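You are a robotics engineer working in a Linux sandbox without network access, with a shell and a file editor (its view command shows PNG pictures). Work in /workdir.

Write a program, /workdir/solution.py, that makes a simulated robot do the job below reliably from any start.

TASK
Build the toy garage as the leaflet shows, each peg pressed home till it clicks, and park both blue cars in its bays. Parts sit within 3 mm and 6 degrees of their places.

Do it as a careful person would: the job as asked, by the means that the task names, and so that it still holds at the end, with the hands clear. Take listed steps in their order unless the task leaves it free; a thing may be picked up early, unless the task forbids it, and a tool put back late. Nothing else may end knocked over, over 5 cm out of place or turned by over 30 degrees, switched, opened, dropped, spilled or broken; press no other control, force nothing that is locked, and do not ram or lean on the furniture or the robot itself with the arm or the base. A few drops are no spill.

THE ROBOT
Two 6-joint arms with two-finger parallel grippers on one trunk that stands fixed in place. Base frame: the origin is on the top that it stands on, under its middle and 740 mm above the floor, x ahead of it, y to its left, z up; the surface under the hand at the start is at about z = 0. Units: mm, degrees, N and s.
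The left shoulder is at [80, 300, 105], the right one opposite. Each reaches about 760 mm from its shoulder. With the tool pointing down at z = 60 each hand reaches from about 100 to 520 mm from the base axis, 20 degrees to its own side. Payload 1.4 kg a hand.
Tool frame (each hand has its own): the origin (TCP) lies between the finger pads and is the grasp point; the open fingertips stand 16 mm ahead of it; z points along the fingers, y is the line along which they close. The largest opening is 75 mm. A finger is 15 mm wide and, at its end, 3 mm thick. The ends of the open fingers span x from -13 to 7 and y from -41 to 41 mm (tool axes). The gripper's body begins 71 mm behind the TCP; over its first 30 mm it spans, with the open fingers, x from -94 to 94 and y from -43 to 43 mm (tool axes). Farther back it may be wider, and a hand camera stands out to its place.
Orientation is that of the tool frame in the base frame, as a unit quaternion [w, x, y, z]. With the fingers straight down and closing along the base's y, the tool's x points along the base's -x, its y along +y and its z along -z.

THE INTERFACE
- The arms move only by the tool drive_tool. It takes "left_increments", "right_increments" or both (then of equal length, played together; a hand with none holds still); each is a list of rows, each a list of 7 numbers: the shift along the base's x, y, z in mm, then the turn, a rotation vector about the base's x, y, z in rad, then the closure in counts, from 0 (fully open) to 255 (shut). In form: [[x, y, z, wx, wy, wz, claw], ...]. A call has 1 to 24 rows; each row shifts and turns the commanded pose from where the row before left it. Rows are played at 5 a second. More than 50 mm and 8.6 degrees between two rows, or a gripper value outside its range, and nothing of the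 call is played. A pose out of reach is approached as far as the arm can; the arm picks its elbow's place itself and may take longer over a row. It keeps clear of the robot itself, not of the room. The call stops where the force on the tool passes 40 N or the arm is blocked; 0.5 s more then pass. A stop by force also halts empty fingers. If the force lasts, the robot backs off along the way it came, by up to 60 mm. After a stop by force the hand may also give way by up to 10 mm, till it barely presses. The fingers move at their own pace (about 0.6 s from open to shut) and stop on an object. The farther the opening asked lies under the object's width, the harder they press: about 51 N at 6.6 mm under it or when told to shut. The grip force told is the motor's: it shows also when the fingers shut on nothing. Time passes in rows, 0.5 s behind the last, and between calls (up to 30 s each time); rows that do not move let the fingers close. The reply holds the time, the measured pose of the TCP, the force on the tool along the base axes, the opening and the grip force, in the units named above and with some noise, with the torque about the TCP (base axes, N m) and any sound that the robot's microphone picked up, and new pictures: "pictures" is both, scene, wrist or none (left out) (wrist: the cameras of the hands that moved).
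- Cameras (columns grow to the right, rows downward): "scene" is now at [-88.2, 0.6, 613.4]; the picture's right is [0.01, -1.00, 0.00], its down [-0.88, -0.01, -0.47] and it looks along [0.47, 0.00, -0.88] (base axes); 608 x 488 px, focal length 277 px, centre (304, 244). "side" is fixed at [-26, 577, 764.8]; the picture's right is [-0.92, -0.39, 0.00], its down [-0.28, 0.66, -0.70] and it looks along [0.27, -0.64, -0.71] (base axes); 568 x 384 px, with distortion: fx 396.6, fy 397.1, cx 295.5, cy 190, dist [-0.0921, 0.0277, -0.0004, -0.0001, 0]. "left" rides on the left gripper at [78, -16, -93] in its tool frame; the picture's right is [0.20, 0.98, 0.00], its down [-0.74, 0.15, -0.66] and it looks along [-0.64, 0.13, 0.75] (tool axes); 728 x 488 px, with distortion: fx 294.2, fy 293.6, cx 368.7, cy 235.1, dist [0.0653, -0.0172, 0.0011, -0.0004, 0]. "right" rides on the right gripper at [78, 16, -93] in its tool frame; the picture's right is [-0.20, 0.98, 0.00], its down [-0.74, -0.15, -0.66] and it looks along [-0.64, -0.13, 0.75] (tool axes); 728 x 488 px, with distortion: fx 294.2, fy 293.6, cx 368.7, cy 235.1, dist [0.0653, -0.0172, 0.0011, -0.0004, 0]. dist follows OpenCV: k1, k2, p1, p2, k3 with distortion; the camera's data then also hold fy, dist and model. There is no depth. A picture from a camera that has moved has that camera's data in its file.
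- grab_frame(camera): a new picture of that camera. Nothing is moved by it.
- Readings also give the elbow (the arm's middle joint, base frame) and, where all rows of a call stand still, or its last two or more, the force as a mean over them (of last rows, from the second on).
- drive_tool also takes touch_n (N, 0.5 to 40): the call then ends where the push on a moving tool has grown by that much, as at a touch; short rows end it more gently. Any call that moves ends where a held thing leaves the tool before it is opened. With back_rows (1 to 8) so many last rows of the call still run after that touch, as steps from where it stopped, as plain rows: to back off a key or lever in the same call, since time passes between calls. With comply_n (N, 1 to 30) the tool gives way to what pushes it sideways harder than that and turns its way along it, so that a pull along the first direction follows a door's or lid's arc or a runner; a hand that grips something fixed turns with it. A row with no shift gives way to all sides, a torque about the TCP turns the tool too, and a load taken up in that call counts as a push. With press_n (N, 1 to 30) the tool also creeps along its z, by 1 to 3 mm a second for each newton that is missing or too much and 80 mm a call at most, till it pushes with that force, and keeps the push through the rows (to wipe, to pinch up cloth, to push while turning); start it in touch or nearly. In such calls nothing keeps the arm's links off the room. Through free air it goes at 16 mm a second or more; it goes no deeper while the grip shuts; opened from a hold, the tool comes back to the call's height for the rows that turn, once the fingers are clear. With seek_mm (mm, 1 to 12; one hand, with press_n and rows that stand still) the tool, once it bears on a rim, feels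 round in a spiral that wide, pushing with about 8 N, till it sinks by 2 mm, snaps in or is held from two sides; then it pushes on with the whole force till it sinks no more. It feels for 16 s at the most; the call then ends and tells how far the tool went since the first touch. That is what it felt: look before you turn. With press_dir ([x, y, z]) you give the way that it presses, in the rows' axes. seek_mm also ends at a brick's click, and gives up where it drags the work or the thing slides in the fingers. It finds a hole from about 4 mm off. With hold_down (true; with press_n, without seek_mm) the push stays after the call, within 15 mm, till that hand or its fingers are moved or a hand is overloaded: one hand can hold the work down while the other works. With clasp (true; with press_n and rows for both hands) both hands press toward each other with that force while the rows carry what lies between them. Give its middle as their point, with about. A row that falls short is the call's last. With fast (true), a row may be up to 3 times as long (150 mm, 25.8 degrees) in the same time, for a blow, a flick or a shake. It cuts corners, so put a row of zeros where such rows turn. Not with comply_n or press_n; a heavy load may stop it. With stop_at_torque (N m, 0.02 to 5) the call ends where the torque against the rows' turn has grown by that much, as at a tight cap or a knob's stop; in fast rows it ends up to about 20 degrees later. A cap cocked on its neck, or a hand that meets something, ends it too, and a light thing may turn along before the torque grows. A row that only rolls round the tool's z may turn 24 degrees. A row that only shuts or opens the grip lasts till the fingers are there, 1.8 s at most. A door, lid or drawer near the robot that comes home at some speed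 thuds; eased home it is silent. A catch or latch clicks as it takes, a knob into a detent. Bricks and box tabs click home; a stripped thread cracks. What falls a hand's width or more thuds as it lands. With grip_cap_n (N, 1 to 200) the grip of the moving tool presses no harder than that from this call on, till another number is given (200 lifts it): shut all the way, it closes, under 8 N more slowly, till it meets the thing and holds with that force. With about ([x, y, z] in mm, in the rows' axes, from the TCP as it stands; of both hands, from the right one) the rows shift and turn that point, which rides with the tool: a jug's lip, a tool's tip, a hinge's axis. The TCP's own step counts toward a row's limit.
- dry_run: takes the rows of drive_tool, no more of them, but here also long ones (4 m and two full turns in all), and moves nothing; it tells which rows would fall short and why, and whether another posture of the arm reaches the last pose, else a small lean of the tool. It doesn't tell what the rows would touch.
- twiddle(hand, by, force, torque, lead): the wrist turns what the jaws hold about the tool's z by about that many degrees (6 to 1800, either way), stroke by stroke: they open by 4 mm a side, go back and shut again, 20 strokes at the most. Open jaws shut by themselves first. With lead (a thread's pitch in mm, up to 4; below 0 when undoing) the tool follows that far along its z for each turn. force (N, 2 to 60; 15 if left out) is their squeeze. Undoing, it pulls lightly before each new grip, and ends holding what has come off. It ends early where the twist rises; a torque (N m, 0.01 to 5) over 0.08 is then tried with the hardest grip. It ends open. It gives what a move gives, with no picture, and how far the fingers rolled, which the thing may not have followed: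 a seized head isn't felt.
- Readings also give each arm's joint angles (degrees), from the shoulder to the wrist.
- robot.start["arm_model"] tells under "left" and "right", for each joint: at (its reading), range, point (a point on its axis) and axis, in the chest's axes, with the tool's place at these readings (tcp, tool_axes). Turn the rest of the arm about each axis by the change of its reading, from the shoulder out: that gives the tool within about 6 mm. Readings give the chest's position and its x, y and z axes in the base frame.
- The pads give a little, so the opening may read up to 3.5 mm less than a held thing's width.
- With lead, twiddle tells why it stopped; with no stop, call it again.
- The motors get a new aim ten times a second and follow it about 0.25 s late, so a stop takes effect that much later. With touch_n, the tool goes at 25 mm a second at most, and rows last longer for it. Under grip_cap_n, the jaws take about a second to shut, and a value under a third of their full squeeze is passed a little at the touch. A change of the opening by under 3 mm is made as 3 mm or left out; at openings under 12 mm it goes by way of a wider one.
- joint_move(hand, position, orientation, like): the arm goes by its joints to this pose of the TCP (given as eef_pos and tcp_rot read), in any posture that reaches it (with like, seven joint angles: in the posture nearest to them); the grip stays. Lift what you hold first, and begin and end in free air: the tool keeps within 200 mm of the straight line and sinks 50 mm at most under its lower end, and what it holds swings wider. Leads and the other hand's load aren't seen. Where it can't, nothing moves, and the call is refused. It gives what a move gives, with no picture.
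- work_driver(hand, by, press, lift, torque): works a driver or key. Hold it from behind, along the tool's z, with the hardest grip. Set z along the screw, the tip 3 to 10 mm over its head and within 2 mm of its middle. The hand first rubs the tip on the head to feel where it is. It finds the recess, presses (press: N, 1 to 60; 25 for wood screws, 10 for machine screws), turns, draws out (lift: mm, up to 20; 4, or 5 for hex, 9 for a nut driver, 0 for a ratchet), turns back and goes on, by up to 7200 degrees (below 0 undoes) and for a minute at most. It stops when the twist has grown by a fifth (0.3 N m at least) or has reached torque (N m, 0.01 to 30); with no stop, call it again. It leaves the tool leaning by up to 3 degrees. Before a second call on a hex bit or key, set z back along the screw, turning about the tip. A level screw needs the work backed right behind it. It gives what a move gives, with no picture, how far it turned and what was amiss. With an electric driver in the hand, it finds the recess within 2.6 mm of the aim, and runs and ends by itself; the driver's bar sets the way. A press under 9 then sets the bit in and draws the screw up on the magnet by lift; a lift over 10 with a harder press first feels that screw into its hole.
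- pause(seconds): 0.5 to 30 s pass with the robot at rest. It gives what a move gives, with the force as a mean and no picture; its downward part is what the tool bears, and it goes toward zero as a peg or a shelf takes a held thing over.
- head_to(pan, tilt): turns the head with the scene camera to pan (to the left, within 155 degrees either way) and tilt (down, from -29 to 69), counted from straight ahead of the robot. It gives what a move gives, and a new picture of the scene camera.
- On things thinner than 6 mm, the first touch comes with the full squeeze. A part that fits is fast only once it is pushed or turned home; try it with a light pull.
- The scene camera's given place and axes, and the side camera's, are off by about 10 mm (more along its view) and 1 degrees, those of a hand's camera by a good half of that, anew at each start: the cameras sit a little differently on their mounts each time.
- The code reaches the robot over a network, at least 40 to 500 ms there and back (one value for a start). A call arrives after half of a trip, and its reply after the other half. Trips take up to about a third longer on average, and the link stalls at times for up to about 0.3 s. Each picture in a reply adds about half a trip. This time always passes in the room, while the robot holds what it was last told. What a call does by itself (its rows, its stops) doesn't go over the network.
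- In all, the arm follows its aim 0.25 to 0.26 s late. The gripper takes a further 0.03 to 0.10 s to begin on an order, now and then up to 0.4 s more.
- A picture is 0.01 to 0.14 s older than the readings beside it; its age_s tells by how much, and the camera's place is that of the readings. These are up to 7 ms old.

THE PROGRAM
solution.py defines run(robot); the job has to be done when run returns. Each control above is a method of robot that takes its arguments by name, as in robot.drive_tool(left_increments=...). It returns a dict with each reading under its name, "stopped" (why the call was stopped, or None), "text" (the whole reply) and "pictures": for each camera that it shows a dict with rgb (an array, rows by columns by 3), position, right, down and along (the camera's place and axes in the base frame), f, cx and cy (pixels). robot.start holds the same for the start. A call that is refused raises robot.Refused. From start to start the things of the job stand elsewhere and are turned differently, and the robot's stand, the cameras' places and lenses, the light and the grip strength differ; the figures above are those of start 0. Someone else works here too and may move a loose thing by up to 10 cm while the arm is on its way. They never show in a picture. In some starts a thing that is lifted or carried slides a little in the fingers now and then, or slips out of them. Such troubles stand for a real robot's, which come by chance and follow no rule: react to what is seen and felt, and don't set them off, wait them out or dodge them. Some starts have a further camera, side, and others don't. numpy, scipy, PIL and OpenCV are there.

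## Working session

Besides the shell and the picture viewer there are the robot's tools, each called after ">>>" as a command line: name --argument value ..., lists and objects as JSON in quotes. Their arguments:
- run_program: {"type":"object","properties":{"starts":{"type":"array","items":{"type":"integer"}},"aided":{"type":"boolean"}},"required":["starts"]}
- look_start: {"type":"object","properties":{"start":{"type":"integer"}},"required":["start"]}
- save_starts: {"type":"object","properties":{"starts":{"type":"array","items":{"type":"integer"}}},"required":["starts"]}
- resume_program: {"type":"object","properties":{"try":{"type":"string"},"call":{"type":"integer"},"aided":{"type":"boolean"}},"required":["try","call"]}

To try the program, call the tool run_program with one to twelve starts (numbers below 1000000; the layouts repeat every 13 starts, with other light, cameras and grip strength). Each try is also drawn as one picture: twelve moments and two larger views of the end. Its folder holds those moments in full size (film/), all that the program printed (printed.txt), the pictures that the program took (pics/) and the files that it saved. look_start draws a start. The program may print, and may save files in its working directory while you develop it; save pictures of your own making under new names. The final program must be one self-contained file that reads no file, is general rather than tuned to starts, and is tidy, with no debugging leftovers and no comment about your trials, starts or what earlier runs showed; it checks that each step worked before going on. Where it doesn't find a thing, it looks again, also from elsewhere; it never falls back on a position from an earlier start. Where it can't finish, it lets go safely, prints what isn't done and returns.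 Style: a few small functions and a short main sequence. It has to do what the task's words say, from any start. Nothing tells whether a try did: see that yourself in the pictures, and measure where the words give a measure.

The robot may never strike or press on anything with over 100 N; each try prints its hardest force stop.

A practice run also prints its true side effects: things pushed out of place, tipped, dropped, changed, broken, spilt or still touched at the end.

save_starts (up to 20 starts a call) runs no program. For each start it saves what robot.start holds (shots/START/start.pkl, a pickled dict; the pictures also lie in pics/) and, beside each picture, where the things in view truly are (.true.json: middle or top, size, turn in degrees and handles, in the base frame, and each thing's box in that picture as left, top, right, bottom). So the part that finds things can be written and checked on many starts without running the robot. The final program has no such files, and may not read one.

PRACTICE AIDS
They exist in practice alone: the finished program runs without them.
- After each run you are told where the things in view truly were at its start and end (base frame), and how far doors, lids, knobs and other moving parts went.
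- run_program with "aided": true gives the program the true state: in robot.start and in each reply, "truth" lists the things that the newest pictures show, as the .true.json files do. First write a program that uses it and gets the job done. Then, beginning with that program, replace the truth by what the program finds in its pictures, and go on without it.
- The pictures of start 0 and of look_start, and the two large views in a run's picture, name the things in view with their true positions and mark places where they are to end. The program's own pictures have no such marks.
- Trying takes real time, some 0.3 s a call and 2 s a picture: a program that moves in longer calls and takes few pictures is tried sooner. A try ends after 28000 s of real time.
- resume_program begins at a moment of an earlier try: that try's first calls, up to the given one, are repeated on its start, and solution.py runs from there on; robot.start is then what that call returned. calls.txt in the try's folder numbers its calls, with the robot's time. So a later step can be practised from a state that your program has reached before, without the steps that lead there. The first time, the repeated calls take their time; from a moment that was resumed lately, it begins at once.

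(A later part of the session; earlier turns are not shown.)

```bash
cd /workdir; python build.py /workdir/tmp/fallback_solution.py; cat src/g_plan.py; cat src/h_survey.py; cat src/e_find.py
```

```text
# ---------------------------------------------------------------- choosing grasps

PLAY = 13  # by how much the fingers are wider than the part on their way in and out
BACK_OFF = shift(0, 0, -np.array([0, 20, 40, 60]))
HAND_OVER_COST = 5
SLIPS = twist([(1, 0, 1, 0, 1.5, 0), (-1, 0, 1, 0, -1.5, 0)])  # how a grasp may differ from its plan


def swept_balls(gap):
    """The hand's balls with the fingers open, and those of the fingers' ends when they are shut on the part."""
    return np.concatenate([hand_balls(gap), hand_balls(gap - PLAY)[..., np.r_[:22, 35:57], :]], -2)


def pad_frame(point, closing):
    """A frame at a grip's point, its y along the line on which the fingers close."""
    across, frame = unit(np.cross(closing, (0, 0, -1) if abs(closing[Z]) < 0.5 else (0, 1, 0))), shift(*point)
    frame[:3, :3] = np.c_[across, closing, np.cross(across, closing)]
    return frame


def usual_grips(shape):
    """Poses of the tool all round each of the part's grips, with their width and cost."""
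    for point, closing, width, cost in shape.grips:
        around = (pad_frame(point, closing) @ turn(Y, np.arange(0, 360, 15))[:, None] @ turn(Z, [0, 180])).reshape(-1, 4, 4)
        for depth, extra in shape.depths:
            yield around @ shift(0, 0, -depth), width, cost + extra


def odd_grips(part, rng, count=4000):
    """The same from above, for a part in a tight spot: slid and tipped at random, so long as both pads bear on it."""
    shape = part.shape
    for point, closing, width, cost in shape.grips:
        x, z, depth = rng.uniform(-1, 1, (3, count)) * [[0.4 * shape.radius], [0.4 * shape.radius], [5]]
        poses = (pad_frame(point, closing) @ shift(x, 0, z) @ turn(Y, rng.uniform(0, 360, count))
                 @ turn(Z, rng.choice([0, 180], count)) @ shift(0, 0, -8 - depth))
        poses = poses[(part.pose @ poses)[:, Z, Z] < -0.3]
        pads = np.mgrid[-5:5:3, -1:2:2, 2:15:3].reshape(3, -1).T * [1, width / 2 - 1.7, 1]
        bearing = (shape.solids.distance(apply(poses, pads)) < 0).reshape(-1, 4, 2, 5).sum((1, 3)).min(1)
        yield poses[bearing >= 4], width, cost + 12 / bearing[bearing >= 4]


class Grasps:
    """Ways to hold one kind of part: the tool's pose in the part's frame, the width, the opening and a cost."""

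    def __init__(self, shape, grips, play):
        found = []
        for poses, width, cost in grips:
            shut, wide = hand_balls(width + 1), hand_balls(min(width + play, 75))
            fits = (shape.solids.distance(apply(poses, shut[:, :3])) - shut[:, 3]).min(1) > -0.2
            room = (shape.solids.distance(apply(poses[:, None] @ BACK_OFF, wide[:, :3])) - wide[:, 3]).min((1, 2))
            sights = unit(apply(poses, (78, 0, -93)) - shape.centre)
            end_on = np.maximum(0.7 - norm(shape.size * np.sqrt(1 - sights ** 2)) / norm(shape.size), 0)
            costs = cost + np.maximum(4 - room, 0) / 3 + 12 * end_on
            found += [(poses[k], width, costs[k]) for k in np.flatnonzero(fits & (room > 0.8))]
        self.poses, self.widths, self.costs = map(np.array, zip(*found))
        self.gaps, self.known_pairs = np.minimum(self.widths + play, 75), None

    def __getitem__(self, number):
        return self.poses[number], self.widths[number], self.gaps[number]

    def meeting(self, pose, gap, among=slice(None)):
        """The cost of a hand-over between a hand at that pose and one with each of the grasps."""
        own, others = swept_balls(gap), inv(pose) @ self.poses[among]
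        k = np.flatnonzero(others[:, Z, Z] < 0.5)
        balls = swept_balls(self.gaps[among][k])
        room = np.zeros(len(others))
        room[k] = apart(apply(others[k], balls[..., :3]), balls[..., 3], own[:, :3], own[:, 3]).min(1, initial=50)
        return np.where(room > 2.5, HAND_OVER_COST + (np.maximum(9 - room, 0) / 4) ** 2, np.inf)

    def pairs(self):
        if self.known_pairs is None:
            self.known_pairs = np.full((len(self.poses),) * 2, np.inf)
            for k, (pose, gap) in enumerate(zip(self.poses, self.gaps)):
                self.known_pairs[k, k:] = self.known_pairs[k:, k] = self.meeting(pose, gap, slice(k, None))
        return self.known_pairs


def squeeze(room, ample, scant):
    """The cost of having so little room: none if ample, steep under scant, and no way at all well under that."""
    return np.where(room > scant - 2.5, (np.maximum(ample - room, 0) / (ample - scant) * 1.5) ** 2
                    + 3 * np.maximum(scant - room, 0) ** 2, np.inf)


def cramped(q):
    """The cost of being near the joints' limits somewhere on each way."""
    return squeeze(slack_of(q).min(-1), 9, 0.5)


def unsteady(q):
    """The cost of a straight way on which the joints have far to turn or the arm is nearly stretched."""
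    turned = abs(q[..., -1, :] - q[..., 0, :]).sum(-1)
    return np.nan_to_num((np.maximum(turned - 45, 0) / 20) ** 2 + (np.maximum(60 - q[..., 0, 2], 0) / 18) ** 2)


def stop_costs(bench, arm, part, tools, gaps, floor):
    """The cost of coming to each of the tool poses with open fingers and of lifting from there."""
    strict = arm.solve(np.stack([tools, raised(tools, 13)], 1))
    costs = cramped(strict) + (1 + tools[:, Z, Z]) * 2
    k = np.flatnonzero(np.isfinite(costs))
    if len(k):
        q = arm.solve(np.concatenate([tools[k, None] @ BACK_OFF, raised(tools[k], 35)[:, None]], 1), LEAN)
        room = bench.clearance(arm, np.nan_to_num(q), hand_balls(gaps[k])[:, None], floor, part).min(1)
        costs[k] += squeeze(room, 8, 2.5) + unsteady(q[:, :4]) + np.where(slack_of(q).min(1) > -1.5, 0, np.inf)
    return costs, strict[:, 0]


def press_costs(arm, q, point):
    """The cost of pushing down on the point from each posture: the more the arm gives, the higher."""
    frames = arm.frames(q)
    pressing = q + strain(frames, point, -25 * UPRIGHT)
    give = norm(arm.frames(pressing)[-1][..., :3, 3] - frames[-1][..., :3, 3])
    room = off_column(arm, *body_balls(arm, pressing, hand_balls(20))).min(-1)
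    costs = (give / 55) ** 2 + (np.maximum(give - 85, 0) / 10) ** 2 + (np.maximum(35 - room, 0) / 12) ** 2
    return cramped(pressing[:, None] * 0.95) + np.nan_to_num(costs)


def seat_costs(bench, arm, part, seat, grasps, gaps):
    """The cost of bringing the part home with each grasp, for each of its turns that look alike."""
    poses = seat @ part.shape.turns[:, None]
    tools = (poses @ grasps).reshape(-1, 4, 4)
    costs, q = stop_costs(bench, arm, part, tools, np.tile(gaps, len(poses)), 4)
    if part.shape not in (CAR, DECK):
        socket = apply(seat, part.shape.socket)
        costs += press_costs(arm, q, socket)
        costs += (norm(apply(tools, (0, 0, 6))[:, :2] - socket[:2]) / max(12, part.shape.radius / 3)) ** 2
        fingers = hand_balls(np.tile(gaps, len(poses)) - PLAY)[:, :70]
        spare = (apply(tools, fingers[..., :3])[..., Z] - fingers[..., 3]).min(1) - socket[Z]
        costs += squeeze(spare - bench.mishaps / 2, 8, 4.5)
    return costs.reshape(len(poses), -1)


def costs_to_go(bench, part, seat, hand_overs):
    """For each arm and grasp, the least cost of getting the part into the seat with up to so many hand-overs."""
    grasps = GRASPS[part.shape]
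    costs = np.array([np.mean([seat_costs(bench, arm, part, seat, grasps.poses @ slip, grasps.gaps) for slip in SLIPS], 0).min(0)
                      for arm in bench.arms]) + 1.5 * grasps.costs
    for _ in range(hand_overs):
        costs = np.minimum(costs, (grasps.pairs() + costs[::-1, None]).min(2) + grasps.costs)
    return costs


def pick_costs(bench, arm, part, grasps):
    """The cost of taking the part up with each of the grasps; higher near those that have just failed."""
    tools = part.pose @ grasps.poses
    costs = stop_costs(bench, arm, part, tools, grasps.gaps, part.lowest)[0]
    for tool in [tool for tried, tool in bench.tried if tried is arm]:
        costs += 1 + 6 * np.exp(-(norm(apply(tools, (78, 0, -93)) - apply(tool, (78, 0, -93))) / 50) ** 2)
    return costs + bench.rng.random(len(costs)) * bench.mishaps / 2


def choose_pick(bench, parts, seat):
    """The best of the parts to take for the seat, the arm for it and the grasp."""
    shape = parts[0].shape
    grasps = GRASPS[shape]
    picks = np.array([[pick_costs(bench, arm, part, grasps) for arm in bench.arms] for part in parts])
    costs = picks + costs_to_go(bench, parts[0], seat, 0)
    if costs.min() > HAND_OVER_COST + 2:
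        costs = picks + costs_to_go(bench, parts[0], seat, 3)
    k, side, number = np.unravel_index(costs.argmin(), costs.shape)
    options = [(costs.min(), parts[k], bench.arms[side], grasps[number])]
    if picks[k, side, number] > 12 or np.isinf(costs.min()):
        for part in parts:
            odd = Grasps(shape, odd_grips(part, bench.rng), 0.6 * PLAY)
            for arm in bench.arms:
                costs = pick_costs(bench, arm, part, odd) + odd.costs + 4 * HAND_OVER_COST
                options.append((costs.min(), part, arm, odd[costs.argmin()]))
    cost, *pick = min(options, key=first)
    if np.isinf(cost):
        raise Trouble(f'no way to take a {shape.name} to its place')
    return pick


def choose_hand_over(bench, part, costs):
    """Of the other hand's grasps with these costs: the best that both arms can meet at, with the giver's posture."""
    giver, taker, grasps = part.carrier, bench.other(part.carrier), GRASPS[part.shape]
    places = shift(*bench.rng.uniform([190, -130, 130], [400, 130, 290], (4000, 3)).T)
    places[:, :3, :3] = Rotation.random(len(places), bench.rng).as_matrix()
    places = places @ shift(*-part.shape.centre)
    giving = giver.solve((places @ inv(part.place))[:, None] @ BACK_OFF[[0, 3]])
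    effort = cramped(giving) + unsteady(giving) + places[:, Z, 3] / 150
    effort += np.nan_to_num(abs(giving[:, 0] - giver.lagging).sum(1)) / 300
    places, giving, effort = (values[np.isfinite(effort)] for values in (places, giving, effort))
    best = (np.inf, None, None)
    for number in np.argsort(costs)[:12]:
        if costs[number] + effort.min(initial=np.inf) < best[0]:
            taking = taker.solve((places @ grasps.poses[number])[:, None] @ BACK_OFF[[0, 3]])
            total = costs[number] + effort + cramped(taking) + unsteady(taking)
            for k in np.argsort(total)[:15]:
                if total[k] < best[0] and all(
                        bench.clearance(arm, q[k], hand, 60, part).min() > 20 for arm, q, hand in
                        ((giver, giving, bench.laden(giver)), (taker, taking, hand_balls(grasps.gaps[number])))):
                    middles, radii = body_balls(giver, giving[k, 0], hand_balls(giver.gap))
                    others, sizes = body_balls(taker, taking[k, 0], hand_balls(grasps.gaps[number]))
                    if min(apart(middles[-12:], radii[-12:], others, sizes).min(),
                           apart(others[-12:], sizes[-12:], middles, radii).min()) > 25:
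                        best = (total[k], grasps[number], giving[k, 0])
    return best


GRASPS = {shape: Grasps(shape, usual_grips(shape), PLAY) for shape in (PUMP, PILLAR, DECK, RAMP, SIGN, LAMP, CAR, RAIL)}


# ---------------------------------------------------------------- looking round

def find_base(bench):
    """Finds the base roughly with the head's camera, turning the head if need be."""
    for pan in (None, 0, 35, -35):
        reply = bench.robot.grab_frame(camera='scene') if pan is None else bench.robot.head_to(pan=pan, tilt=62)
        view = View(reply['pictures']['scene'])
        found = candidates([view], BASE, (60, -480), (560, 480), 0)
        if found and found[0][0] > 0.6:
            base = found[0][1]
            right_way_round([view], base)
            base.place = raised(base.place, -base.place[Z, 3])
            return base
    raise Trouble('the base is not to be seen')


def look_at(bench, arm, targets, earlier=(), floor=90):
    """Takes a picture of each target that the arm can look at, each from a posture unlike the earlier ones."""
    views = []
    for target in targets:
        postures, costs = bench.outlooks(arm, target, floor)
        if len(postures):
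            known = np.array([arm.parked] + [view.q for view in [*earlier, *views] if view.arm is arm])
            change = postures[:, None] - known
            novelty = np.hypot(norm(change / [90, 60, 60, 60, 35, 130]), change[..., 1:4].sum(-1) / 25).min(1)
            effort = abs(postures - arm.lagging).sum(1) / 600
            bench.travel(arm, postures[(costs + effort - 2 * np.minimum(novelty, 1.3)).argmin()], floor)
            views.append(bench.look(arm))
    return views


def tour(bench):
    """Pictures of the base and of the table to both sides of it."""
    views, middle = [], bench.middle
    for arm in bench.arms:
        on_base = apply(bench.base.pose, [(-70, 0, 14), (0, 40, 14), (70, 0, 14), (0, -40, 14)])
        beside = [(x, middle + y * arm.side, 30) for x, y in ((250, 220), (220, 370), (420, 360), (430, 240))]
        across = [(x, middle - 250 * arm.side, 20) for x in (410, 260) if arm.side * middle > 100]
        bench.travel(bench.other(arm), bench.other(arm).parked, 90)
        views += look_at(bench, arm, [*across[::-1], *on_base, *beside])
    return views


KIT = {BASE: 1, DECK: 1, RAMP: 1, PILLAR: 4, CAR: 2, SIGN: 1, RAIL: 2, PUMP: 2, LAMP: 2}
LOOSE = np.array([5, 5, 2.5, 1.5, 1.5, 5])
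FLAT = np.array([15, 15, 0.01, 0.01, 0.01, 2])


def missing(bench):
    counts = {shape: count - sum(part.shape is shape for part in bench.parts) for shape, count in KIT.items()}
    return {shape: count for shape, count in counts.items() if count > 0}


def clash(part, other):
    """Whether the two would be in each other."""
    inner = part.shape.points - part.shape.outward * part.shape.depth[:, None]
    return (other.shape.solids.distance(apply(inv(other.pose) @ part.pose, inner)) < 0.5).mean() > 0.1


def floors_at(bench, shape, low, high):
    """The heights at which a part of that kind may rest between two corners."""
    plates = [part for part in bench.parts if part.shape in (BASE, DECK) and shape not in (BASE, DECK)
              and (abs(part.centre[:2] - (low + high) / 2) < (high - low) / 2 + 100).all()]
    return [2, *[14] * (shape is DECK), *[apply(part.pose, part.shape.key)[Z] + 1.5 for part in plates]]


def spot(bench, views, shape, low, high, floors, witnesses=2, least=0.66, fallen=False):
    """Adds to the bench those missing parts of a kind that enough views bear out. Returns the doubtful ones."""
    options, doubtful = [], []
    for floor in floors:
        found = candidates(views, shape, low, high, floor, bench.parts, 2 * missing(bench)[shape] + 7)
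        for k, (score, part) in enumerate(found + rivals(views, found, fallen)):
            if score > 0.3:
                near = copies(facing(views, part))
                if shape in (BASE, DECK):
                    right_way_round(near, part)
                share, _ = adjust(near, {part: LOOSE}, bench.parts, slack=2 * SLACK)[part]
< truncated lines 280-285 >
...other) for other in bench.parts + doubtful):
            if clear >= witnesses and share > least:
                bench.parts.append(part)
            elif clear and score > 0.4:
                doubtful.append(part)
    return doubtful if shape in missing(bench) else []


def spot_trays(bench, views, low, high):
    """Adds the trays to the bench, so that the fingers keep off their rims."""
    cells = np.mgrid[low[X]:high[X]:2, low[Y]:high[Y]:2, 9:10].transpose(1, 2, 3, 0)
    tinted, seen = votes(views, BROWN, cells.reshape(-1, 3))
    brown = cv2.morphologyEx(np.uint8(tinted / seen > 0.55).reshape(cells.shape[:2]), cv2.MORPH_OPEN, np.ones((2, 2)))
    for blob in cv2.findContours(cv2.dilate(brown, np.ones((7, 7))), cv2.RETR_EXTERNAL, cv2.CHAIN_APPROX_SIMPLE)[0]:
        middle, sides, angle = cv2.minAreaRect(np.float32(low + 2 * blob[:, 0, ::-1] - 1))
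        frame, options = shift(*middle) @ turn(Z, angle + 90 * (sides[0] < sides[1])), []
        for shape in TRAYS:
            spare = np.sort(sides)[::-1] - 12 - shape.size[:2]
            for corner in np.array(block(*spare, 0, 0)[::2]) if abs(spare - 20).max() < 45 else ():
                part = Part(shape, frame @ shift(*corner))
                options.append((adjust(copies(views), {part: FLAT}, bench.parts, (6, 3, 2), slack=FIXED)[part][0], part))
        if options:
            bench.parts.append(max(options, key=lambda pair: pair[0])[1])
            dbg('  tray', six(bench.parts[-1].place), np.round([o[0] for o in options], 2))  #dbg


def calibrate(bench, views):
    """Finds the arms' errors, first from the base alone, then also from the parts to both sides of it."""
    base = bench.base
    for arm in bench.arms:
        find_camera(arm, [view for view in views if view.arm is arm])
    whole = [view for view in views if view.shows(apply(base.pose, BASE.points)).mean() > 0.55
             and norm(view.pose[:3, 3] - base.centre) < 420]
    whole = [view for view in whole if align(view, [base], [15, 15, 15, 2, 2, 3]) > 0.55]
    if any(sum(view.arm is arm for view in whole) < 2 for arm in bench.arms):
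        raise Trouble("the hands' cameras do not show the base")
    adjust(whole, {base: FLAT}, (), (8, 5, 3, 2), bench.arms)
    for view in views:
        view.place(view.slack)
    for shape, floor in ((DECK, 14), (PILLAR, 2), (CAR, 2), (RAIL, 2)):
        spot(bench, views, shape, base.centre[:2] - 480, base.centre[:2] + 480, [floor], 1, 0.55)
    refine(bench, views, (8, 6, 4, 3, 2))
    bench.parts = [base]


def refine(bench, views, reaches):
    adjust(views, {part: FLAT if part is bench.base else LOOSE for part in bench.parts}, bench.parts, reaches, bench.arms)


def search(bench, views, near, doubtful=()):
    """Looks round, starting near that point, till the whole kit is known."""
    middle = bench.middle
    cells = np.mgrid[-20:500:40, middle - 460:middle + 461:40, 15:16].reshape(3, -1).T
    looks, visited = sum(view.covers(cells) for view in views) + np.zeros(len(cells)), [np.full(3, 9e3)]
    for _ in range(30):
        if missing(bench):
            hints = [part.centre for part in doubtful if (norm(np.array(visited) - part.centre) < 25).sum() < 2]
            target = hints[0] if hints else cells[(norm(cells - near) + 250 * looks).argmin()]
            visited.append(target)
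            looks += norm(cells - target) < 50
            seen = look_anywhere(bench, target, views)
            dbg('  search', target, len(seen), {s.name: n for s, n in missing(bench).items()}, len(doubtful))  #dbg
            if seen:
                views += seen
                looks += seen[0].covers(cells)
                low, high = target[:2] - 170, target[:2] + 170
                doubtful = [part for part in doubtful if part.shape in missing(bench) and norm(part.centre - target) > 100]
                for shape in missing(bench):
                    doubtful += spot(bench, views, shape, low, high, floors_at(bench, shape, low, high), fallen=True)
                del views[:-24]
    bench.fence(max(440, *[part.centre[X] + 20 for part in bench.parts]))


def look_anywhere(bench, target, earlier, floor=90):
    """A picture of the target by the nearer arm that can look at it, with an empty hand if possible."""
    for arm in sorted(bench.arms, key=lambda arm: (bool(arm.load), abs(norm(arm.foot[:2, 3] - target[:2]) - 220))):
        if len(bench.outlooks(arm, target, floor)[0]) > 3:
            bench.park(bench.other(arm))
            return look_at(bench, arm, [target], earlier[-2:], floor)
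    return []


def survey(bench):
    """Finds the base, the arms' errors and all the parts."""
    for arm in bench.arms:
        arm.errors = np.zeros(18)
    bench.base = find_base(bench)
    bench.parts, bench.middle = [bench.base], bench.base.centre[Y]
    bench.fence(440)
    views = tour(bench)
    calibrate(bench, views)
    low, high, doubtful = np.array([-60, bench.middle - 520]), np.array([520, bench.middle + 480]), []
    for shape in missing(bench):
        doubtful += spot(bench, views, shape, low, high, [14 if shape is DECK else 2])
    refine(bench, views, (3, 2))
    search(bench, views, np.median([part.centre for part in bench.parts], 0), doubtful)
    refine(bench, views, (3, 2))
    spot_trays(bench, views, low, high + 20)


# ---------------------------------------------------------------- finding parts

def overlap(view, shape, poses, count, margin):
    """For poses in the camera's axes: how well the outline borders on its colours, and how much of it is in view."""
    rot, place = poses[:, :3, :3], poses[:, None, :3, 3]
    middle = apply(poses, shape.centre)
    sight = -(middle[:, None] @ rot)[:, 0]
    k = shape.outlines[(sight @ SIGHTS.T).argmax(1), :count]
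    across = np.cross(shape.along[k], unit(sight)[:, None])
    across /= np.copysign(np.maximum(norm(across), 0.2), (across * shape.outward[k]).sum(-1))[..., None]
    points, across = (v @ np.swapaxes(rot, 1, 2) for v in (shape.points[k], across))
    margin = np.maximum(margin, 1.6 * middle[:, Z:] / view.focal[0])
    inner = view.index(points + place - across * np.minimum(margin, shape.depth[k])[..., None])
    outer = view.index(points + place + across * margin[..., None])
    fit = view.colours[(shape.colour[k], *inner)] / 255 * (1 - view.colours[(shape.colour[k], *outer)] / 400)
    weight = (view.free[inner] > middle[:, Z:]) * (200 / np.maximum(norm(middle), 200)[:, None]) ** 2 / count
    return np.array([(fit * weight).sum(1), weight.sum(1)])


def match(views, shape, poses, count, margin):
    """How well the shape fits the views in each of these poses (0 to 1)."""
    sums, keys = np.zeros((2, len(poses))), apply(poses, shape.key)
    for view in views:
        k = np.flatnonzero(view.covers(keys) if count < 50 else np.ones(len(poses)))
        for some in np.array_split(k, len(k) * count // 60000 + 1) if len(k) else ():
            sums[:, some] += overlap(view, shape, inv(view.pose) @ poses[some], count, margin)
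    return sums[0] / (sums[1] + 0.02)


def coverage(views, part):
    """How well the part's main colour fills its silhouette without spilling over it (0 to 1)."""
    both, either = 0, 1
    for view in views:
        pose, inside = view.sees(part), np.zeros(view.free.shape, np.uint8)
        for corners in part.shape.tinted:
            pixels = np.clip(view.pixel(apply(pose, corners)), -3000, 3000)
            cv2.fillConvexPoly(inside, cv2.convexHull(np.int32(pixels.round())), 1)
        depth = apply(pose, part.shape.centre)[Z]
        near = cv2.distanceTransform(1 - inside, cv2.DIST_L2, 3) * depth < 0.3 * part.shape.radius * view.focal[0]
        near &= view.free > depth
        tint, inside = view.colours[part.shape.tint][near] / 255, inside[near]
        both, either = both + tint @ inside, either + np.maximum(tint, inside).sum()
    return both / either


def copies(views):
    return [copy.copy(view) for view in views]


def facing(views, part, most=4):
    """The views that show the part best."""
    points = apply(part.pose, part.shape.points[:40])
    merits = [view.shows(points).mean() / norm(view.pose[:3, 3] - part.centre) ** 2 for view in views]
    return [views[k] for k in np.argsort(merits)[::-1][:most] if merits[k] > 0.1 * max(merits)]


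def climb(score, spread, margins, count=120):
    """The twist of about that spread with the best score(twists as poses, margin), by ever narrower sampling."""
    rng, mean, scatter = np.random.default_rng(0), np.zeros(6), np.diag(np.square(spread))
    for margin in margins:
        tries = rng.multivariate_normal(mean, scatter, count)
        tries[0] = mean
        best = tries[np.argsort(-score(twist(tries), margin))[:count // 8]]
        mean, scatter = best.mean(0), 0.25 * scatter + 0.75 * np.cov(best.T)
    return mean


def align(view, parts, spread):
    """Corrects a view's pose roughly, by the parts that it shows. Returns how well they fit then."""
    pivot = shift(*np.mean([part.centre for part in parts], 0))

    def score(moves, margin):
        fit, seen = sum(overlap(view, p.shape, inv(pivot @ moves @ inv(pivot) @ view.pose) @ p.pose, 160 // len(parts),
                                margin) * p.shape.radius for p in parts)
        return fit / (seen + 3)

    move = twist(climb(score, spread, np.geomspace(max(spread[X], 2), 1.5, 14), 320))
    fit = score(move[None], 1.5)[0]
    slack = inv(view.arm.frames(view.q)[-1]) @ pivot @ move @ inv(pivot) @ view.tool
    view.place(np.r_[slack[:3, 3], rotvec(slack)])
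    return fit


def snap(views, part, spread, margin, effort=1):
    """A copy of the part, moved roughly onto its colours in the views, with how well it fits there."""
    views, pivot = facing(views, part), shift(*part.centre)
    local = inv(pivot) @ part.pose
    move = climb(lambda moves, width: match(views, part.shape, pivot @ moves @ local, 80, width),
                 spread, np.geomspace(margin, 1.2, 7 * effort), 56 * effort ** 2)
    pose = pivot @ twist(move) @ local
    return match(views, part.shape, pose[None], 160, 1.2)[0], Part(part.shape, pose)


def guesses(views, part, spread):
    """A few unlike places near a part's present one, where it fits its colours best."""
    pivot, frame = shift(*apply(part.place, part.shape.centre)), part.pose @ inv(part.place)
    moves = np.random.default_rng(0).normal(size=(2500, 6)) * 2 * spread * (spread >= 3)
    places = pivot @ twist(moves) @ inv(pivot) @ part.place
    for count, margin in ((50, 2), (160, 1.2)):
        places = places[np.argsort(-match(views, part.shape, frame @ places, count, margin))[:300]]
    for _ in range(3):
        if len(places):
            yield places[0]
            places = places[distance_between(part.shape, places[0], places) > 5]


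def track(views, part, doubts, spread, others):
    """Fits a part where it was, or nearby if it clearly fits better there. Returns how well it fits (0 to 1)."""
    others, fits = [other for other in others if other is not part], []
    for place, reaches in [(part.place, (3, 2, 2)), (part.place, (8, 5, 3, 2)),
                           *[(place, (6, 4, 2, 2)) for place in guesses(views, part, spread)]]:
        trial = copy.copy(part)
        trial.place = place
        adjust(copies(views), {trial: spread if fits else doubts}, others, reaches, slack=FIXED)
        found, sought = sum(Sighting(view, trial, others, 2).closeness for view in views)
        fits.append((found / max(sought, 25) - 0.07 * bool(fits), found / sought if sought > 12 else 1, trial.place))
    dbg('      track', part.shape.name, np.round([f[0] for f in fits], 2), six(max(fits, key=lambda fit: fit[0])[2] @ inv(part.place)))  #dbg
    _, fit, part.place = max(fits, key=lambda fit: fit[0])
    return fit


def votes(views, colour, points):
    """How many views show that colour at each of the points, and how many show it at all."""
    tinted, seen = np.zeros(len(points)), np.full(len(points), 0.1)
    for view in views:
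        shown = view.covers(points)
        tinted += view.colours[colour][view.index(apply(inv(view.pose), points))] / 255 * shown
        seen += shown
    return tinted, seen


def candidates(views, shape, low, high, floor, taken=(), most=6):
    """The likeliest parts of a kind that rest at that height, between two corners (x, y), with their scores."""
    step = max(2.5, shape.radius / 14)
    cells = np.mgrid[low[X]:high[X]:step, low[Y]:high[Y]:step, floor:floor + 1].reshape(3, -1).T
    poses = []
    for rest in shape.rests:
        keys = cells + apply(rest, shape.key)
        tinted, seen = votes(views, shape.tint, keys)
        k = np.flatnonzero(tinted / seen > 0.5)
        for part in taken:
            k = k[part.shape.solids.distance(apply(inv(part.pose), keys[k])) > 2]
        k = k[np.argsort(-(tinted / (seen + 1))[k])[:2500]]
        upright = abs(rest[Z, Z]) > 0.999
        yaws = np.arange(0, 360 / (len(shape.turns) if upright else 1), np.clip(350 / shape.radius, 4, 12))
        poses.append((shift(*cells[k].T)[:, None] @ turn(Z, yaws) @ rest).reshape(-1, 4, 4))
    poses, found = np.concatenate(poses), []
    for count, kept in ((10, 3000), (40, 500)):
        poses = poses[np.argsort(-match(views, shape, poses, count, step))[:kept]] if len(poses) else poses
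    while len(poses) and len(found) < most:
        found.append(snap(views, Part(shape, poses[0]), [step, step, step * 0.7, 0, 0, 5], step))
        poses = poses[distance_between(shape, poses[0], poses) > 3 * step + 2]
    return sorted(found, key=first, reverse=True)


def rivals(views, found, fallen):
    """Other poses for parts found lying flat: leaning on an edge after a fall, and the ramp with its slope down."""
    others = [snap(views, part, np.r_[[part.shape.radius / 8] * 3, 15, 15, 10], part.shape.radius / 7, 2)
              for score, part in found if fallen and score > 0.15]
    ramps = [part for _, part in sorted(found + others, key=first)[-3:] if part.shape is RAMP]
    return others + [snap(views, Part(RAMP, ramp.pose @ RAMP_FLIP), [3, 3, 3, 2, 2, 2], 3) for ramp in ramps]


def right_way_round(views, part):
    """Turns a plate that looks nearly alike both ways so that its pegs and paint lie where the views show them."""
    def agreement(pose):
        total, spots = 0, apply(pose, part.shape.middles)
        for view in views:
            shades = view.colours[(slice(None), *view.index(apply(inv(view.pose), spots)))] / 255
            shades[GREY] = 1 - shades[part.shape.tint]
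            total += ((shades[part.shape.tints, range(len(spots))] - 0.5) * view.shows(spots) * part.shape.stakes).sum()
        return total

    part.place = max(part.place, part.place @ turn(Z, 180), key=agreement)


def distance_between(shape, pose, others):
    """How far a corner of the part moves at most from the pose to the others, as far as one can tell."""
    return np.min([norm(apply(others, shape.box) - apply(pose @ same, shape.box)).max(-1) for same in shape.turns], 0)
```

```bash
cd /workdir; sed -n 68,84p src/h_survey.py; cat src/b_parts.py; cat src/f_room.py
```

```text
    """Adds to the bench those missing parts of a kind that enough views bear out. Returns the doubtful ones."""
    options, doubtful = [], []
    for floor in floors:
        found = candidates(views, shape, low, high, floor, bench.parts, 2 * missing(bench)[shape] + 7)
        for k, (score, part) in enumerate(found + rivals(views, found, fallen)):
            if score > 0.3:
                near = copies(facing(views, part))
                if shape in (BASE, DECK):
                    right_way_round(near, part)
                share, _ = adjust(near, {part: LOOSE}, bench.parts, slack=2 * SLACK)[part]
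                sightings = [Sighting(view, part, bench.parts, 2) for view in near]
                clear = sum(s.count > 30 and s.hits > least * s.count for s in sightings)
                options.append((score + share + 2 * coverage(near, part) - 0.1 * (k >= len(found)), score, share, clear, part))
                part.quality = (*options[-1][:4], coverage(near, part))  #dbg
    for _, score, share, clear, part in sorted(options, key=first, reverse=True):
        if shape in missing(bench) and not any(clash(part, other) for other in bench.parts + doubtful):
            if clear >= witnesses and share > least:
# ---------------------------------------------------------------- the kit, as convex solids (origin: middle of the foot)

RED, ORANGE, YELLOW, GREEN, BLUE, BROWN, LIGHT, SLATE, DARK, GREY = range(10)
SIGHTS = unit(np.array([(np.cos(2.4 * k), np.sin(2.4 * k), np.tan(np.arcsin(k / 80))) for k in range(-79, 80)]))


def block(length, width, low, high, x=0, y=0):
    return [(x + i * length / 2, y + j * width / 2, z) for i in (-1, 1) for j in (-1, 1) for z in (low, high)]


def lathe(profile, x=0, y=0):
    return [(x + r * np.cos(a), y + r * np.sin(a), z) for r, z in profile for a in np.arange(16) * np.pi / 8]


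def prism(side, width, y=0):
    return [(x, y + j * width / 2, z) for x, z in side for j in (-1, 1)]


def peg(length, width, low, high, x, y):
    return block(length, width, low, high - 2, x, y) + block(length - 2.2, width - 2.2, low, high, x, y), GREY, 0


def paint(length, width, z, x, y, colour=LIGHT):
    return block(length, width, z, z + 0.1, x, y), colour, 0


class Solids:
    """A union of convex bodies."""

    def __init__(self, bodies):
        planes = [np.unique(ConvexHull(body).equations.round(5) + 0.0, axis=0) for body in bodies]
        self.first = np.cumsum([0] + [len(p) for p in planes[:-1]])
        self.planes = np.concatenate(planes).astype(np.float32)

    def distance(self, points):
        """How far the points lie outside, or less."""
        heights = points.astype(np.float32) @ self.planes[:, :3].T + self.planes[:, 3]
        return np.maximum.reduceat(heights, self.first, axis=-1).min(-1)

    def hides(self, points, eye):
        rate = (points - eye) @ self.planes[:, :3].T
        share = -(self.planes[:, :3] @ eye + self.planes[:, 3] + 0.05) / np.where(abs(rate) < 1e-9, 1e-9, rate)
        enters = np.maximum.reduceat(np.where(rate < 0, share, -9), self.first, axis=1)
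        leaves = np.minimum.reduceat(np.where(rate < 0, 9, share), self.first, axis=1)
        return ((enters < leaves) & (enters < 0.999) & (leaves > 0)).any(1)


def edge_samples(corners, step):
    """Points along the edges of a convex body: place, direction and the two faces' normals."""
    hull, samples, walked = ConvexHull(corners), [], step / 2
    for i, neighbours in enumerate(hull.neighbors):
        for j in neighbours[neighbours > i]:
            faces = hull.equations[[i, j], :3]
            if faces[0] @ faces[1] < 0.9999:
                a, b = hull.points[np.intersect1d(hull.simplices[i], hull.simplices[j])]
                length = norm(b - a)
                spots = [s for s in np.arange(walked % step, length, step) if length < 4 or 0.8 < s < length - 0.8]
                for s in spots or [length / 2] * int(length > 3.2 and len(corners) <= 16):
                    samples.append([a + (b - a) * s / length, (b - a) / length, *faces])
                walked -= length
    return np.reshape(samples, (-1, 4, 3))


class Shape:
    """One kind of part.

    bodies: (corners, colour, radius of the edges); symmetry: turns about z that leave it as it is;
    rests: directions that can point down; key: a point within its first body;
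    grips: (point, closing direction, width, cost); depths: (how far beyond the TCP that point may lie, cost);
    socket: where it takes its peg; step: spacing of the edge samples.
    """

    def __init__(self, name, bodies, key, grips=(), depths=((3, 0),), socket=(0, 0, 0), symmetry=1, rests=(), step=2.0):
        self.name, self.key, self.grips, self.depths, self.socket = name, np.array(key, float), grips, depths, socket
        self.turns = turn(Z, np.arange(symmetry) * 360 / symmetry)
        thick = [np.ptp(corners, axis=0).min() > 0.2 for corners, _, _ in bodies]
        solid = [body for body, is_thick in zip(bodies, thick) if is_thick]
        self.solids = Solids([corners for corners, _, _ in solid])
        self.corners = np.concatenate([corners for corners, _, _ in solid])
        low, high = self.corners.min(0), self.corners.max(0)
        self.size, self.centre, self.tint = high - low, (low + high) / 2, bodies[0][1]
        self.tinted = [np.array(corners) for corners, colour, _ in solid if colour == self.tint]
        self.radius = norm(self.corners - self.centre).max()
        self.box = np.array(block(*self.size[:2], 0, high[Z]))
        self.rests = [self.resting(down) for down in [(0, 0, -1), *rests]]
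        samples = [edge_samples(b[0], step if is_thick else 2.5 * step) for b, is_thick in zip(bodies, thick)]
        body = np.repeat(np.arange(len(bodies)), [len(s) for s in samples])
        samples = np.concatenate(samples)
        keep = np.random.default_rng(0).permutation(np.flatnonzero(self.solids.distance(samples[:, 0]) > -0.2))
        self.points, self.along, self.face1, self.face2 = samples[keep].transpose(1, 0, 2)
        self.colour, self.bevel = (np.array([b[k] for b in bodies])[body[keep]] for k in (1, 2))
        self.painted = ~np.array(thick)[body[keep]]
        self.outward = unit(self.face1 + self.face2)
        self.seam = np.zeros(len(keep), bool)
        for corners, colour, _ in solid:
            self.seam |= (self.colour == colour) & (Solids([corners]).distance(self.points + self.outward * 0.5) < 0.1)
        self.depth = np.array([min(w for w in np.ptp(b[0], axis=0) if w > 0.2) / 2 for b in bodies])[body[keep]]
        self.middles, self.tints = np.array([np.mean(b[0], 0) for b in bodies]), np.array([b[1] for b in bodies])
        self.stakes = np.array([np.ptp(b[0], axis=0)[:2].min() for b in bodies[1:]] + [0])[np.arange(len(bodies)) - 1]
        self.outlines = np.array([self.outline(sight) for sight in SIGHTS])

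    def outline(self, sight):
        """The samples at which a colour ends, seen from that direction."""
        k = np.flatnonzero((self.face1 @ sight * (self.face2 @ sight) < 0) & ~self.seam & (self.colour != GREY))[:240]
        return np.resize(k[~self.solids.hides(self.points[k], self.centre + 1000 * sight)], 160)

    def resting(self, down):
        """The pose in which it rests on z = 0 with that direction down, its key point over the origin."""
        down = unit(np.array(down, float))
        axis = unit(np.cross(down, [0, 0, -1])) if abs(down[Z]) < 1 - 1e-6 else np.array([1, 0, 0])
        pose = twist(np.r_[0, 0, 0, axis * np.degrees(np.arccos(-down[Z]))])
        key = apply(pose, self.key)
        return shift(-key[X], -key[Y], -apply(pose, self.corners)[:, Z].min()) @ pose


BOTH = (-1, 1)
ALONG, ACROSS, UPRIGHT = np.eye(3)
TIP = (11, 0.8)
WEDGE = [(-60.3, 0), (60.3, 0), (60.3, 5.7), (-60.3, 82)]
WHEEL = [(6.5 * np.cos(a), 6.5 + 6.5 * np.sin(a)) for a in np.arange(16) * np.pi / 8]
BASE_PEGS = [*[peg(10, 10, 14, 24, x, 68 * s) for x in (-122, 0) for s in BOTH],
             peg(11, 5, 14, 23, -85, 0), peg(11, 5, 14, 23, -37, 0), peg(24, 10, 14, 23, 45.4, 0)]
DECK_PEGS = [peg(5, 11, 6, 15, -62, 0), *[peg(7, 7, 6, 15, -62, 41 * s) for s in BOTH],
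             *[peg(30, 3.5, 6, 14, 0, 73 * s) for s in BOTH]]

BASE = Shape('base', [(block(279.8, 169.8, 0, 14), SLATE, 1.5), paint(123.5, 34.4, 14, -69.7, 0), *BASE_PEGS,
                      *[paint(17.2, 3.7, 14, 29.45 * k - 120.3, 52.8 * s) for k in range(9) for s in BOTH]],
             key=(80, 0, 12), step=4)
DECK = Shape('deck', [(block(150.5, 164.6, 0, 6), GREEN, 1), (block(56, 10, 6, 21.7), LIGHT, 1), *DECK_PEGS,
                      *[(lathe([(4.7, 6), (4.7, 6.1)], 61 * i, 68 * j), GREY, 0) for i in BOTH for j in BOTH],
                      *[paint(76, 1.4, 6, 0, 34 * i + 20.4 * j) for i in BOTH for j in BOTH],
                      *[paint(1.4, 42, 6, 37.65 * j, 34 * i) for i in BOTH for j in BOTH]],
             key=(52, 0, 5), grips=[((x, 0, 15), ACROSS, 10, abs(x) / 15) for x in (-18, 0, 18)], depths=[(10, 0)], step=4)
RAMP = Shape('ramp', [(prism([*WEDGE[:2], (60.3, 1), (-60.3, 75.5)], 47.6), ORANGE, 0),
                      *[(prism(WEDGE, 3, 22.5 * s), ORANGE, 0) for s in BOTH]],
             key=(-25, 0, 25), socket=(-30.7, 0, 0), depths=[(3, 0), (10, 0.3)], step=3,
             grips=[*[((x, 0, z), ACROSS, 48, cost) for x, z, cost in ((-30, 35, 0), (-45, 58, 0.5), (-18, 42, 0.2), (-3, 32, 0.5))],
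                    *[((15, y, 16.5), unit(np.array([0.278, 0, 0.96])), 42, 1) for y in (-6, 6)]],
             rests=[(0, 1, 0), (0, -1, 0), (-1, 0, 0), (76.3, 0, 120.6)])
RAMP_FLIP = shift(69.3) @ turn(Y, 16.15) @ turn(X, 180) @ turn(Y, -16.15) @ shift(-69.3)  # swaps its slope and its foot
PILLAR = Shape('pillar', [(block(18, 18, 0, 70), RED, 1), (lathe([(3.8, 70), (3.8, 80.6), (3.1, 82)]), RED, 0)],
               key=(0, 0, 35), grips=[((0, 0, z), way, 18, 0) for z in (20, 54) for way in (ALONG, ACROSS)],
               depths=[(3, 0), TIP], symmetry=4, rests=[(0, 1, 0)])
PUMP = Shape('pump', [(block(22.8, 15.9, 39, 45), RED, 1.8), (block(22, 15, 0, 39), LIGHT, 1.5),
                      *[(block(3, 3.9, 14, 32, 12.1 * s), DARK, 1.2) for s in BOTH],
                      *[(block(14, 0.1, 24.8, 34, 0, 7.55 * s), DARK, 0) for s in BOTH]],
             key=(0, 0, 42), depths=[(3, 0), TIP, (16, 2.5)], symmetry=2,
             grips=[((0, 0, 31), ACROSS, 16, 0), ((0, 0, 11), ACROSS, 15, 0.3), ((0, 0, 41), ALONG, 23, 0.5),
                    ((0, 0, 6), ALONG, 22, 0.3), ((0, 0, 23), ALONG, 27, 1), ((0, 0, 22.5), UPRIGHT, 45, 1)],
             rests=[(0, 1, -0.01), (1, 0, -0.17), (0, 0, 1)], step=1.5)
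LAMP = Shape('lamp', [(block(13.8, 13.8, 0, 18), DARK, 0.7), (lathe([(3.8, 18), (2.9, 52.4)]), DARK, 0),
                      (lathe([(4.1, 52.4), (7.55, 57.6), (7.55, 63.5), (3.1, 67.5)]), LIGHT, 0)],
             key=(0, 0, 9), depths=[(9, 0), (12, 0.3)], symmetry=4, rests=[(0, 1, -0.01)], step=1.5,
             grips=[((0, 0, z), way, width, cost) for z, width, cost in ((12, 14, 0), (60, 15, 3)) for way in (ALONG, ACROSS)])
SIGN = Shape('sign', [(block(4, 28, 35.2, 63), BLUE, 0.8), (block(13, 19, 0, 15.7), BLUE, 0.8),
                      (block(3.6, 5.8, 15.7, 35.2), GREY, 0)],
             key=(0, 10, 49), depths=[(9, 0), (12.5, 0.3)], symmetry=2, rests=[(1, 0, 0.095), (0, 1, -0.13)], step=1.5,
             grips=[((0, 0, 10.5), ALONG, 13, 0), ((0, 0, 10.5), ACROSS, 19, 0.3), ((0, 0, 50), ALONG, 4, 1),
                    ((0, 0, 50), ACROSS, 28, 2)])
RAIL = Shape('railing', [(block(40, 9, 0, 11), YELLOW, 0.5), (block(90, 8.6, 19.2, 24), YELLOW, 0.5),
                         *[(block(6, 8.6, 11, 19.2, 14 * s), YELLOW, 0.5) for s in BOTH],
                         *[(block(6, 8.6, 0, 19.2, 42.1 * s), YELLOW, 0.5) for s in BOTH]],
             key=(0, 0, 5.5), depths=[(3, 0), (9, 0), (13, 0.5)], symmetry=2, rests=[(0, 1, 0), (0, 0, 1)],
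             grips=[((0, 0, 14), ACROSS, 9, 0), *[((x, 0, 15), ACROSS, 9, 1) for x in (-40, 40)],
                    *[((x, 0, 12), UPRIGHT, 24, 0.5) for x in (-42, -14, 14, 42)]])
CAR = Shape('car', [(prism([(-33, 4), (33, 4), (33, 17), (-13.8, 17.4), (-33, 14)], 29.3), BLUE, 2),
                    (prism([(-11, 17), (25, 17), (13, 25), (-4, 25)], 23.8), DARK, 1),
                    (block(19, 25.2, 25, 26, 4.4), YELLOW, 0.4),
                    *[(prism([(x + 20.1 * i, z) for x, z in WHEEL], 4, 14 * j), DARK, 0.5) for i in BOTH for j in BOTH]],
            key=(-22, 0, 11), depths=[(8, 0), (14, 1)], rests=[(0, 1, 0), (0, -1, 0), (0, 0, 1)],
            grips=[((0, 0, 11), ACROSS, 30, 0), *[((x, 0, 10), ACROSS, 32, 1) for x in (-21, 21)], ((4, 0, 15), UPRIGHT, 26, 2),
                   ((5, 0, 21), ACROSS, 25, 3), ((0, 0, 10), ALONG, 66, 4)])


def tray(length, width):
    return Shape('tray', [(block(length - 6, width - 6, 0, 1), BROWN, 0),
                          *[(block(3, width - 6, 0, 10.5, s * (length - 3) / 2), BROWN, 1) for s in BOTH],
                          *[(block(length - 6, 3, 0, 10.5, 0, s * (width - 3) / 2), BROWN, 1) for s in BOTH]],
                 key=(0, 0, 0.5), step=10)


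TRAYS = [tray(312, 254), tray(312, 220)]


class Part:
    """A thing whose place is given in the frame of its carrier: the table (None), an arm's tool or the base."""

    def __init__(self, shape, place):
        self.shape, self.place, self.carrier, self.source = shape, place, None, place

    def attach(self, carrier):
        self.place, self.carrier = inv(carrier.pose) @ self.pose if carrier else self.pose, carrier

    @property
    def pose(self):
        return self.carrier.pose @ self.place if self.carrier else self.place

    @property
    def centre(self):
        return apply(self.pose, self.shape.centre)

    @property
    def lowest(self):
        return apply(self.pose, self.shape.corners)[:, Z].min()


# ---------------------------------------------------------------- room to move

def finger_balls():
    """Balls (x, y, z, radius) that fill one finger of the shut hand."""
    balls = []
    for z, back, thickness, count in ((14, -4.5, 2.6, 3), (9, -9.5, 3.7, 4), (3, -15, 4.9, 5), (-4, -21, 6.2, 5),
                                      (-12, -29, 7.7, 5), (-22, -38, 11, 5), (-34, -48, 15, 4), (-48, -58, 21, 4)):
        for share in np.linspace(0, 1, count):
            r = thickness / 2 * (1 - 0.4 * share)
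            balls.append((6.6 - r + share * (back + 2 * r - 6.6), r + max(0, -0.06 * z), z, r))
    return np.array(balls)


FINGER_BALLS = finger_balls()
PALM_BALLS = np.array([*[(x, y, -76, 17) for x in (-80, -55, -30, -7) for y in (-36, -12, 12, 36)],
                       *[(-44, 0, z, 32) for z in range(-205, -100, 25)], (-80, 0, -105, 24),
                       *[(x, y, -64, 11) for x in (-84, -62) for y in (-44, 44)], (-84, -18, -64, 11), (-84, 18, -64, 11),
                       (79, 15, -93, 21), (79, -15, -93, 21), (5, 0, -118, 14), (30, 0, -110, 16), (55, 0, -102, 18)])
LINK_BALLS = {3: [(66, 0, 62, 44), (74, 0, 0, 36), (0, 0, 0, 42)],
              2: [(0, 0, 0, 55), *[(x, 0, 60, 38) for x in (50, 100, 150, 200)]],
              1: [(0, 0, z, 42) for z in (70, 120, 170, 220)]}
PARKED = np.array([0, -35, 100, 55, 0, 0])


def hand_balls(gap):
    finger = FINGER_BALLS + np.multiply.outer(gap, [0, 0.5, 0, 0])[..., None, :]
    palm = np.broadcast_to(PALM_BALLS, np.shape(gap) + PALM_BALLS.shape)
    return np.concatenate([finger, finger * [1, -1, 1, 1], palm], -2)


def body_balls(arm, q, hand):
    """Middles and radii of the balls that fill the hand and the arm in these postures."""
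    frames = arm.frames(q)
    groups = [(frames[-1], hand)] + [(frames[k], np.array(balls)) for k, balls in LINK_BALLS.items()]
    return (np.concatenate([apply(frame, balls[..., :3]) for frame, balls in groups], -2),
            np.concatenate([balls[..., 3].reshape(-1, balls.shape[-2])[0] for _, balls in groups]))


def apart(middles, radii, other_middles, other_radii):
    """How far each ball is from the nearest of the others."""
    a, b = middles.astype(np.float32), other_middles.astype(np.float32)
    squares = (a * a).sum(-1)[..., None] - 2 * a @ b.T + (b * b).sum(-1)
    return (np.sqrt(np.maximum(squares, 0)) - other_radii.astype(np.float32)).min(-1) - radii


def off_column(arm, middles, radii):
    """How far the balls beyond the upper arm are from that arm's foot."""
    return apart(middles, radii, apply(arm.foot, [(0, 0, 40), (0, 0, 110)]), np.array([65, 65]))[..., :-4]


class Bench:
    """The two arms, the parts and what stands around them."""

    def __init__(self, robot):
        self.robot, self.parts, self.base, self.rng = robot, [], None, np.random.default_rng(0)
        self.mishaps, self.patience, self.tried = 0, 40, []
        self.arms = [Arm(robot, 'left', 1), Arm(robot, 'right', -1)]

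    def other(self, arm):
        return self.arms[arm is self.arms[0]]

    def fence(self, back):
        """Keeps the arms off the head's stand, the leaflet behind the kit, the walls and the things beside the trays."""
        self.room = Solids([lathe([(55, -50), (55, 70)]), lathe([(45, 70)]) + lathe([(50, 520)], -155), block(200, 170, 500, 750, -110),
                            prism([(back, 0), (back + 165, 255), (900, 255), (900, -50), (back, -50)], 520, self.middle),
                            block(200, 3000, -50, 900, back + 340), block(3000, 200, -50, 900, 0, self.middle - 770),
                            block(900, 1000, -50, 85, 630, self.middle + 935)])
        for arm in self.arms:
            choices = PARKED + np.outer([50, 35, 20, 0], [arm.side, 0, 0, 0, 0, 0])
            middles, radii = body_balls(arm, choices, hand_balls(75))
            arm.parked = choices[np.minimum((self.room.distance(middles) - radii).min(1), 50).argmax()]

    def clearance(self, arm, q, hand, floor=4, ignore=None, other=None):
        """How far the arm with these hand balls stays from everything, in each posture; 50 at most."""
        middles, radii = body_balls(arm, q, hand)
        rim = np.full(len(radii), 10.0)
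        rim[:70] = np.tile(np.interp(FINGER_BALLS[:, Z], [-34, -4, 9], [10, 0, -3]), 2)
        rim[len(hand_balls(0)):hand.shape[-2]], rim[-4:] = 0, -60
        room = np.minimum(middles[..., Z] - radii - rim - np.asarray(floor)[..., None], 50)
        room = np.minimum(room, self.room.distance(middles) - radii)
        mate = self.other(arm)
        room[..., :-4] = np.minimum.reduce([room[..., :-4], off_column(arm, middles, radii), off_column(mate, middles, radii)])
        beside, sizes = body_balls(mate, mate.parked if other is None else other, hand_balls(mate.gap))
        near = np.minimum.reduce([norm(middles - beside[k]) for k in (0, 86, -8, -3)]) < radii + 190
        room[near] = np.minimum(room[near], apart(middles[near], 0, beside, sizes) - np.broadcast_to(radii, near.shape)[near])
        for part in self.parts:
            if part is not ignore and part.carrier is not arm:
                near = ((middles - part.centre) ** 2).sum(-1) < (part.shape.radius + radii + 35) ** 2
                distance = part.shape.solids.distance(apply(inv(part.pose), middles[near]))
                room[near] = np.minimum(room[near], distance - np.broadcast_to(radii, near.shape)[near])
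        return room.min(-1)

    def laden(self, arm):
        """The hand's balls as it is now, with what it holds."""
        points = apply(arm.load.place, np.r_[arm.load.shape.points[:70], arm.load.shape.box]) if arm.load else np.zeros((0, 3))
        return np.r_[hand_balls(arm.gap), np.c_[points, np.ones(len(points))]]

    def route(self, arm, goal, floor=4):
        """Two postures by way of which the arm gets to the goal with room to spare."""
        rng, hand, ends = self.rng, self.laden(arm), np.array([arm.lagging, goal])
        other = self.other(arm).lagging
        first, last = self.clearance(arm, ends, hand, floor, other=other)
        shares = np.r_[np.arange(0, 1, 1 / 7), np.arange(1, 2, 1 / 20), np.linspace(2, 3, 8)]
        blend = np.maximum(1 - abs(shares[:, None] - np.arange(4)), 0)
        vias = ends - np.mgrid[0:37:12, 0:37:12].reshape(2, -1).T[..., None] * [0, 1, 0, 0, 0, 0]
        for spread in (1, 1, 0.7, 0.7, 0.5, 0.5, 0.3, 0.3, 0):
            vias = np.clip(vias, np.minimum(JOINT_LOW, ends), np.maximum(JOINT_HIGH, ends))
            ways = blend @ np.insert(vias, [0, 2], ends, axis=1)
            gone = np.cumsum(norm(np.diff(arm.frames(ways)[-1][..., :3, 3], axis=1, prepend=np.tile(
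                arm.pose[:3, 3], (len(ways), 1, 1)))), axis=1)
            left = gone[:, -1:] - gone
            height = np.maximum(floor, np.minimum(75, 0.4 * np.minimum(gone, left) - 15))
            wanted = np.minimum(30, np.minimum(first + 0.25 * gone, last + 0.25 * left)) - 3
            lack = np.maximum(wanted - self.clearance(arm, ways, hand, height, other=other), 0)
            best = (gone[:, -1] + abs(np.diff(ways, axis=1)).sum((1, 2)) + 40 * lack.max(1) + 5 * lack.sum(1)).argmin()
            if lack[best].max() < 3 or not spread:
                break
            vias = vias[best] + np.r_[np.zeros((1, 2, 6)), rng.normal(size=(24, 2, 6)) * spread * [12, 12, 15, 20, 20, 30]
                                      * (rng.random((24, 2, 6)) < 0.5)]
        if self.clearance(arm, ways[best], hand, floor, other=other).min() < min(first, last, 12) - 3:
            raise Trouble(f'no free way for the {arm.name} arm')
        return vias[best]

    def travel(self, arm, goal, floor=4):
        if abs(goal - arm.lagging).max() > 2.5:
            arm.forget()
            arm.follow([*self.route(arm, goal, floor), goal], 36)

    def park(self, arm):
        self.travel(arm, arm.parked)

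    def view(self, arm, picture):
        balls = [np.column_stack(body_balls(a, a.lagging, hand_balls(a.gap)))[-7 if a is arm else 0:] for a in self.arms]
        columns = [(60, 300 * side, z, 45) for side in BOTH for z in (20, 70, 120)] + [(0, 0, 20, 58), (-10, 0, 90, 40)]
        return View(picture, arm, np.concatenate([*balls, columns]))

    def look(self, arm):
        arm.drive(pictures='wrist')
        dbg_state(self, arm)  #dbg
        return self.view(arm, arm.picture)

    def outlooks(self, arm, target, floor, other=None):
        """Postures from which the hand's camera sees the target, with a cost for each.

        Beside the other arm in a given posture there is less choice, so that slanting views count too.
        """
        most_slant, askance, count, room = (48, 0, 1500, 35) if other is None else (72, 1, 20000, 32)
        azimuth, slant, roll, distance, pan, tilt = self.rng.uniform(
            [0, 0, 0, 190, -30, -10], [360, most_slant, 360, 360 + 40 * askance, 30, 26], (count, 6)).T
        cameras = shift(*target) @ turn(Z, azimuth) @ turn(Y, 180 + slant) @ turn(Z, roll) @ shift(0, 0, -distance)
        q = arm.solve(cameras @ turn(Y, askance * pan) @ turn(X, askance * tilt - 20) @ inv(arm.camera))
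        k = np.flatnonzero(slack_of(q) > 6)
        k = k[self.clearance(arm, q[k], self.laden(arm), floor, other=other) > room] if len(k) else k
        return q[k], (distance[k] / 220) ** 2 + (slant[k] / most_slant) ** 2

    def unhidden(self, holder, points, eye):
        """Which of the points neither an arm, nor what it holds, nor the garage hides from the eye."""
        middles, radii = body_balls(holder, holder.lagging, hand_balls(holder.gap))
        along = (middles - eye) @ unit(points - eye).T
        aside = norm(middles - eye)[:, None] ** 2 - along ** 2
        hidden = ((aside < (radii[:, None] + 2.5) ** 2) & (along < norm(points - eye))).any(0)
        for part in self.parts:
            if part.carrier:
                hidden |= part.shape.solids.hides(*(apply(inv(part.pose), p) for p in (points, eye)))
        return ~hidden
```

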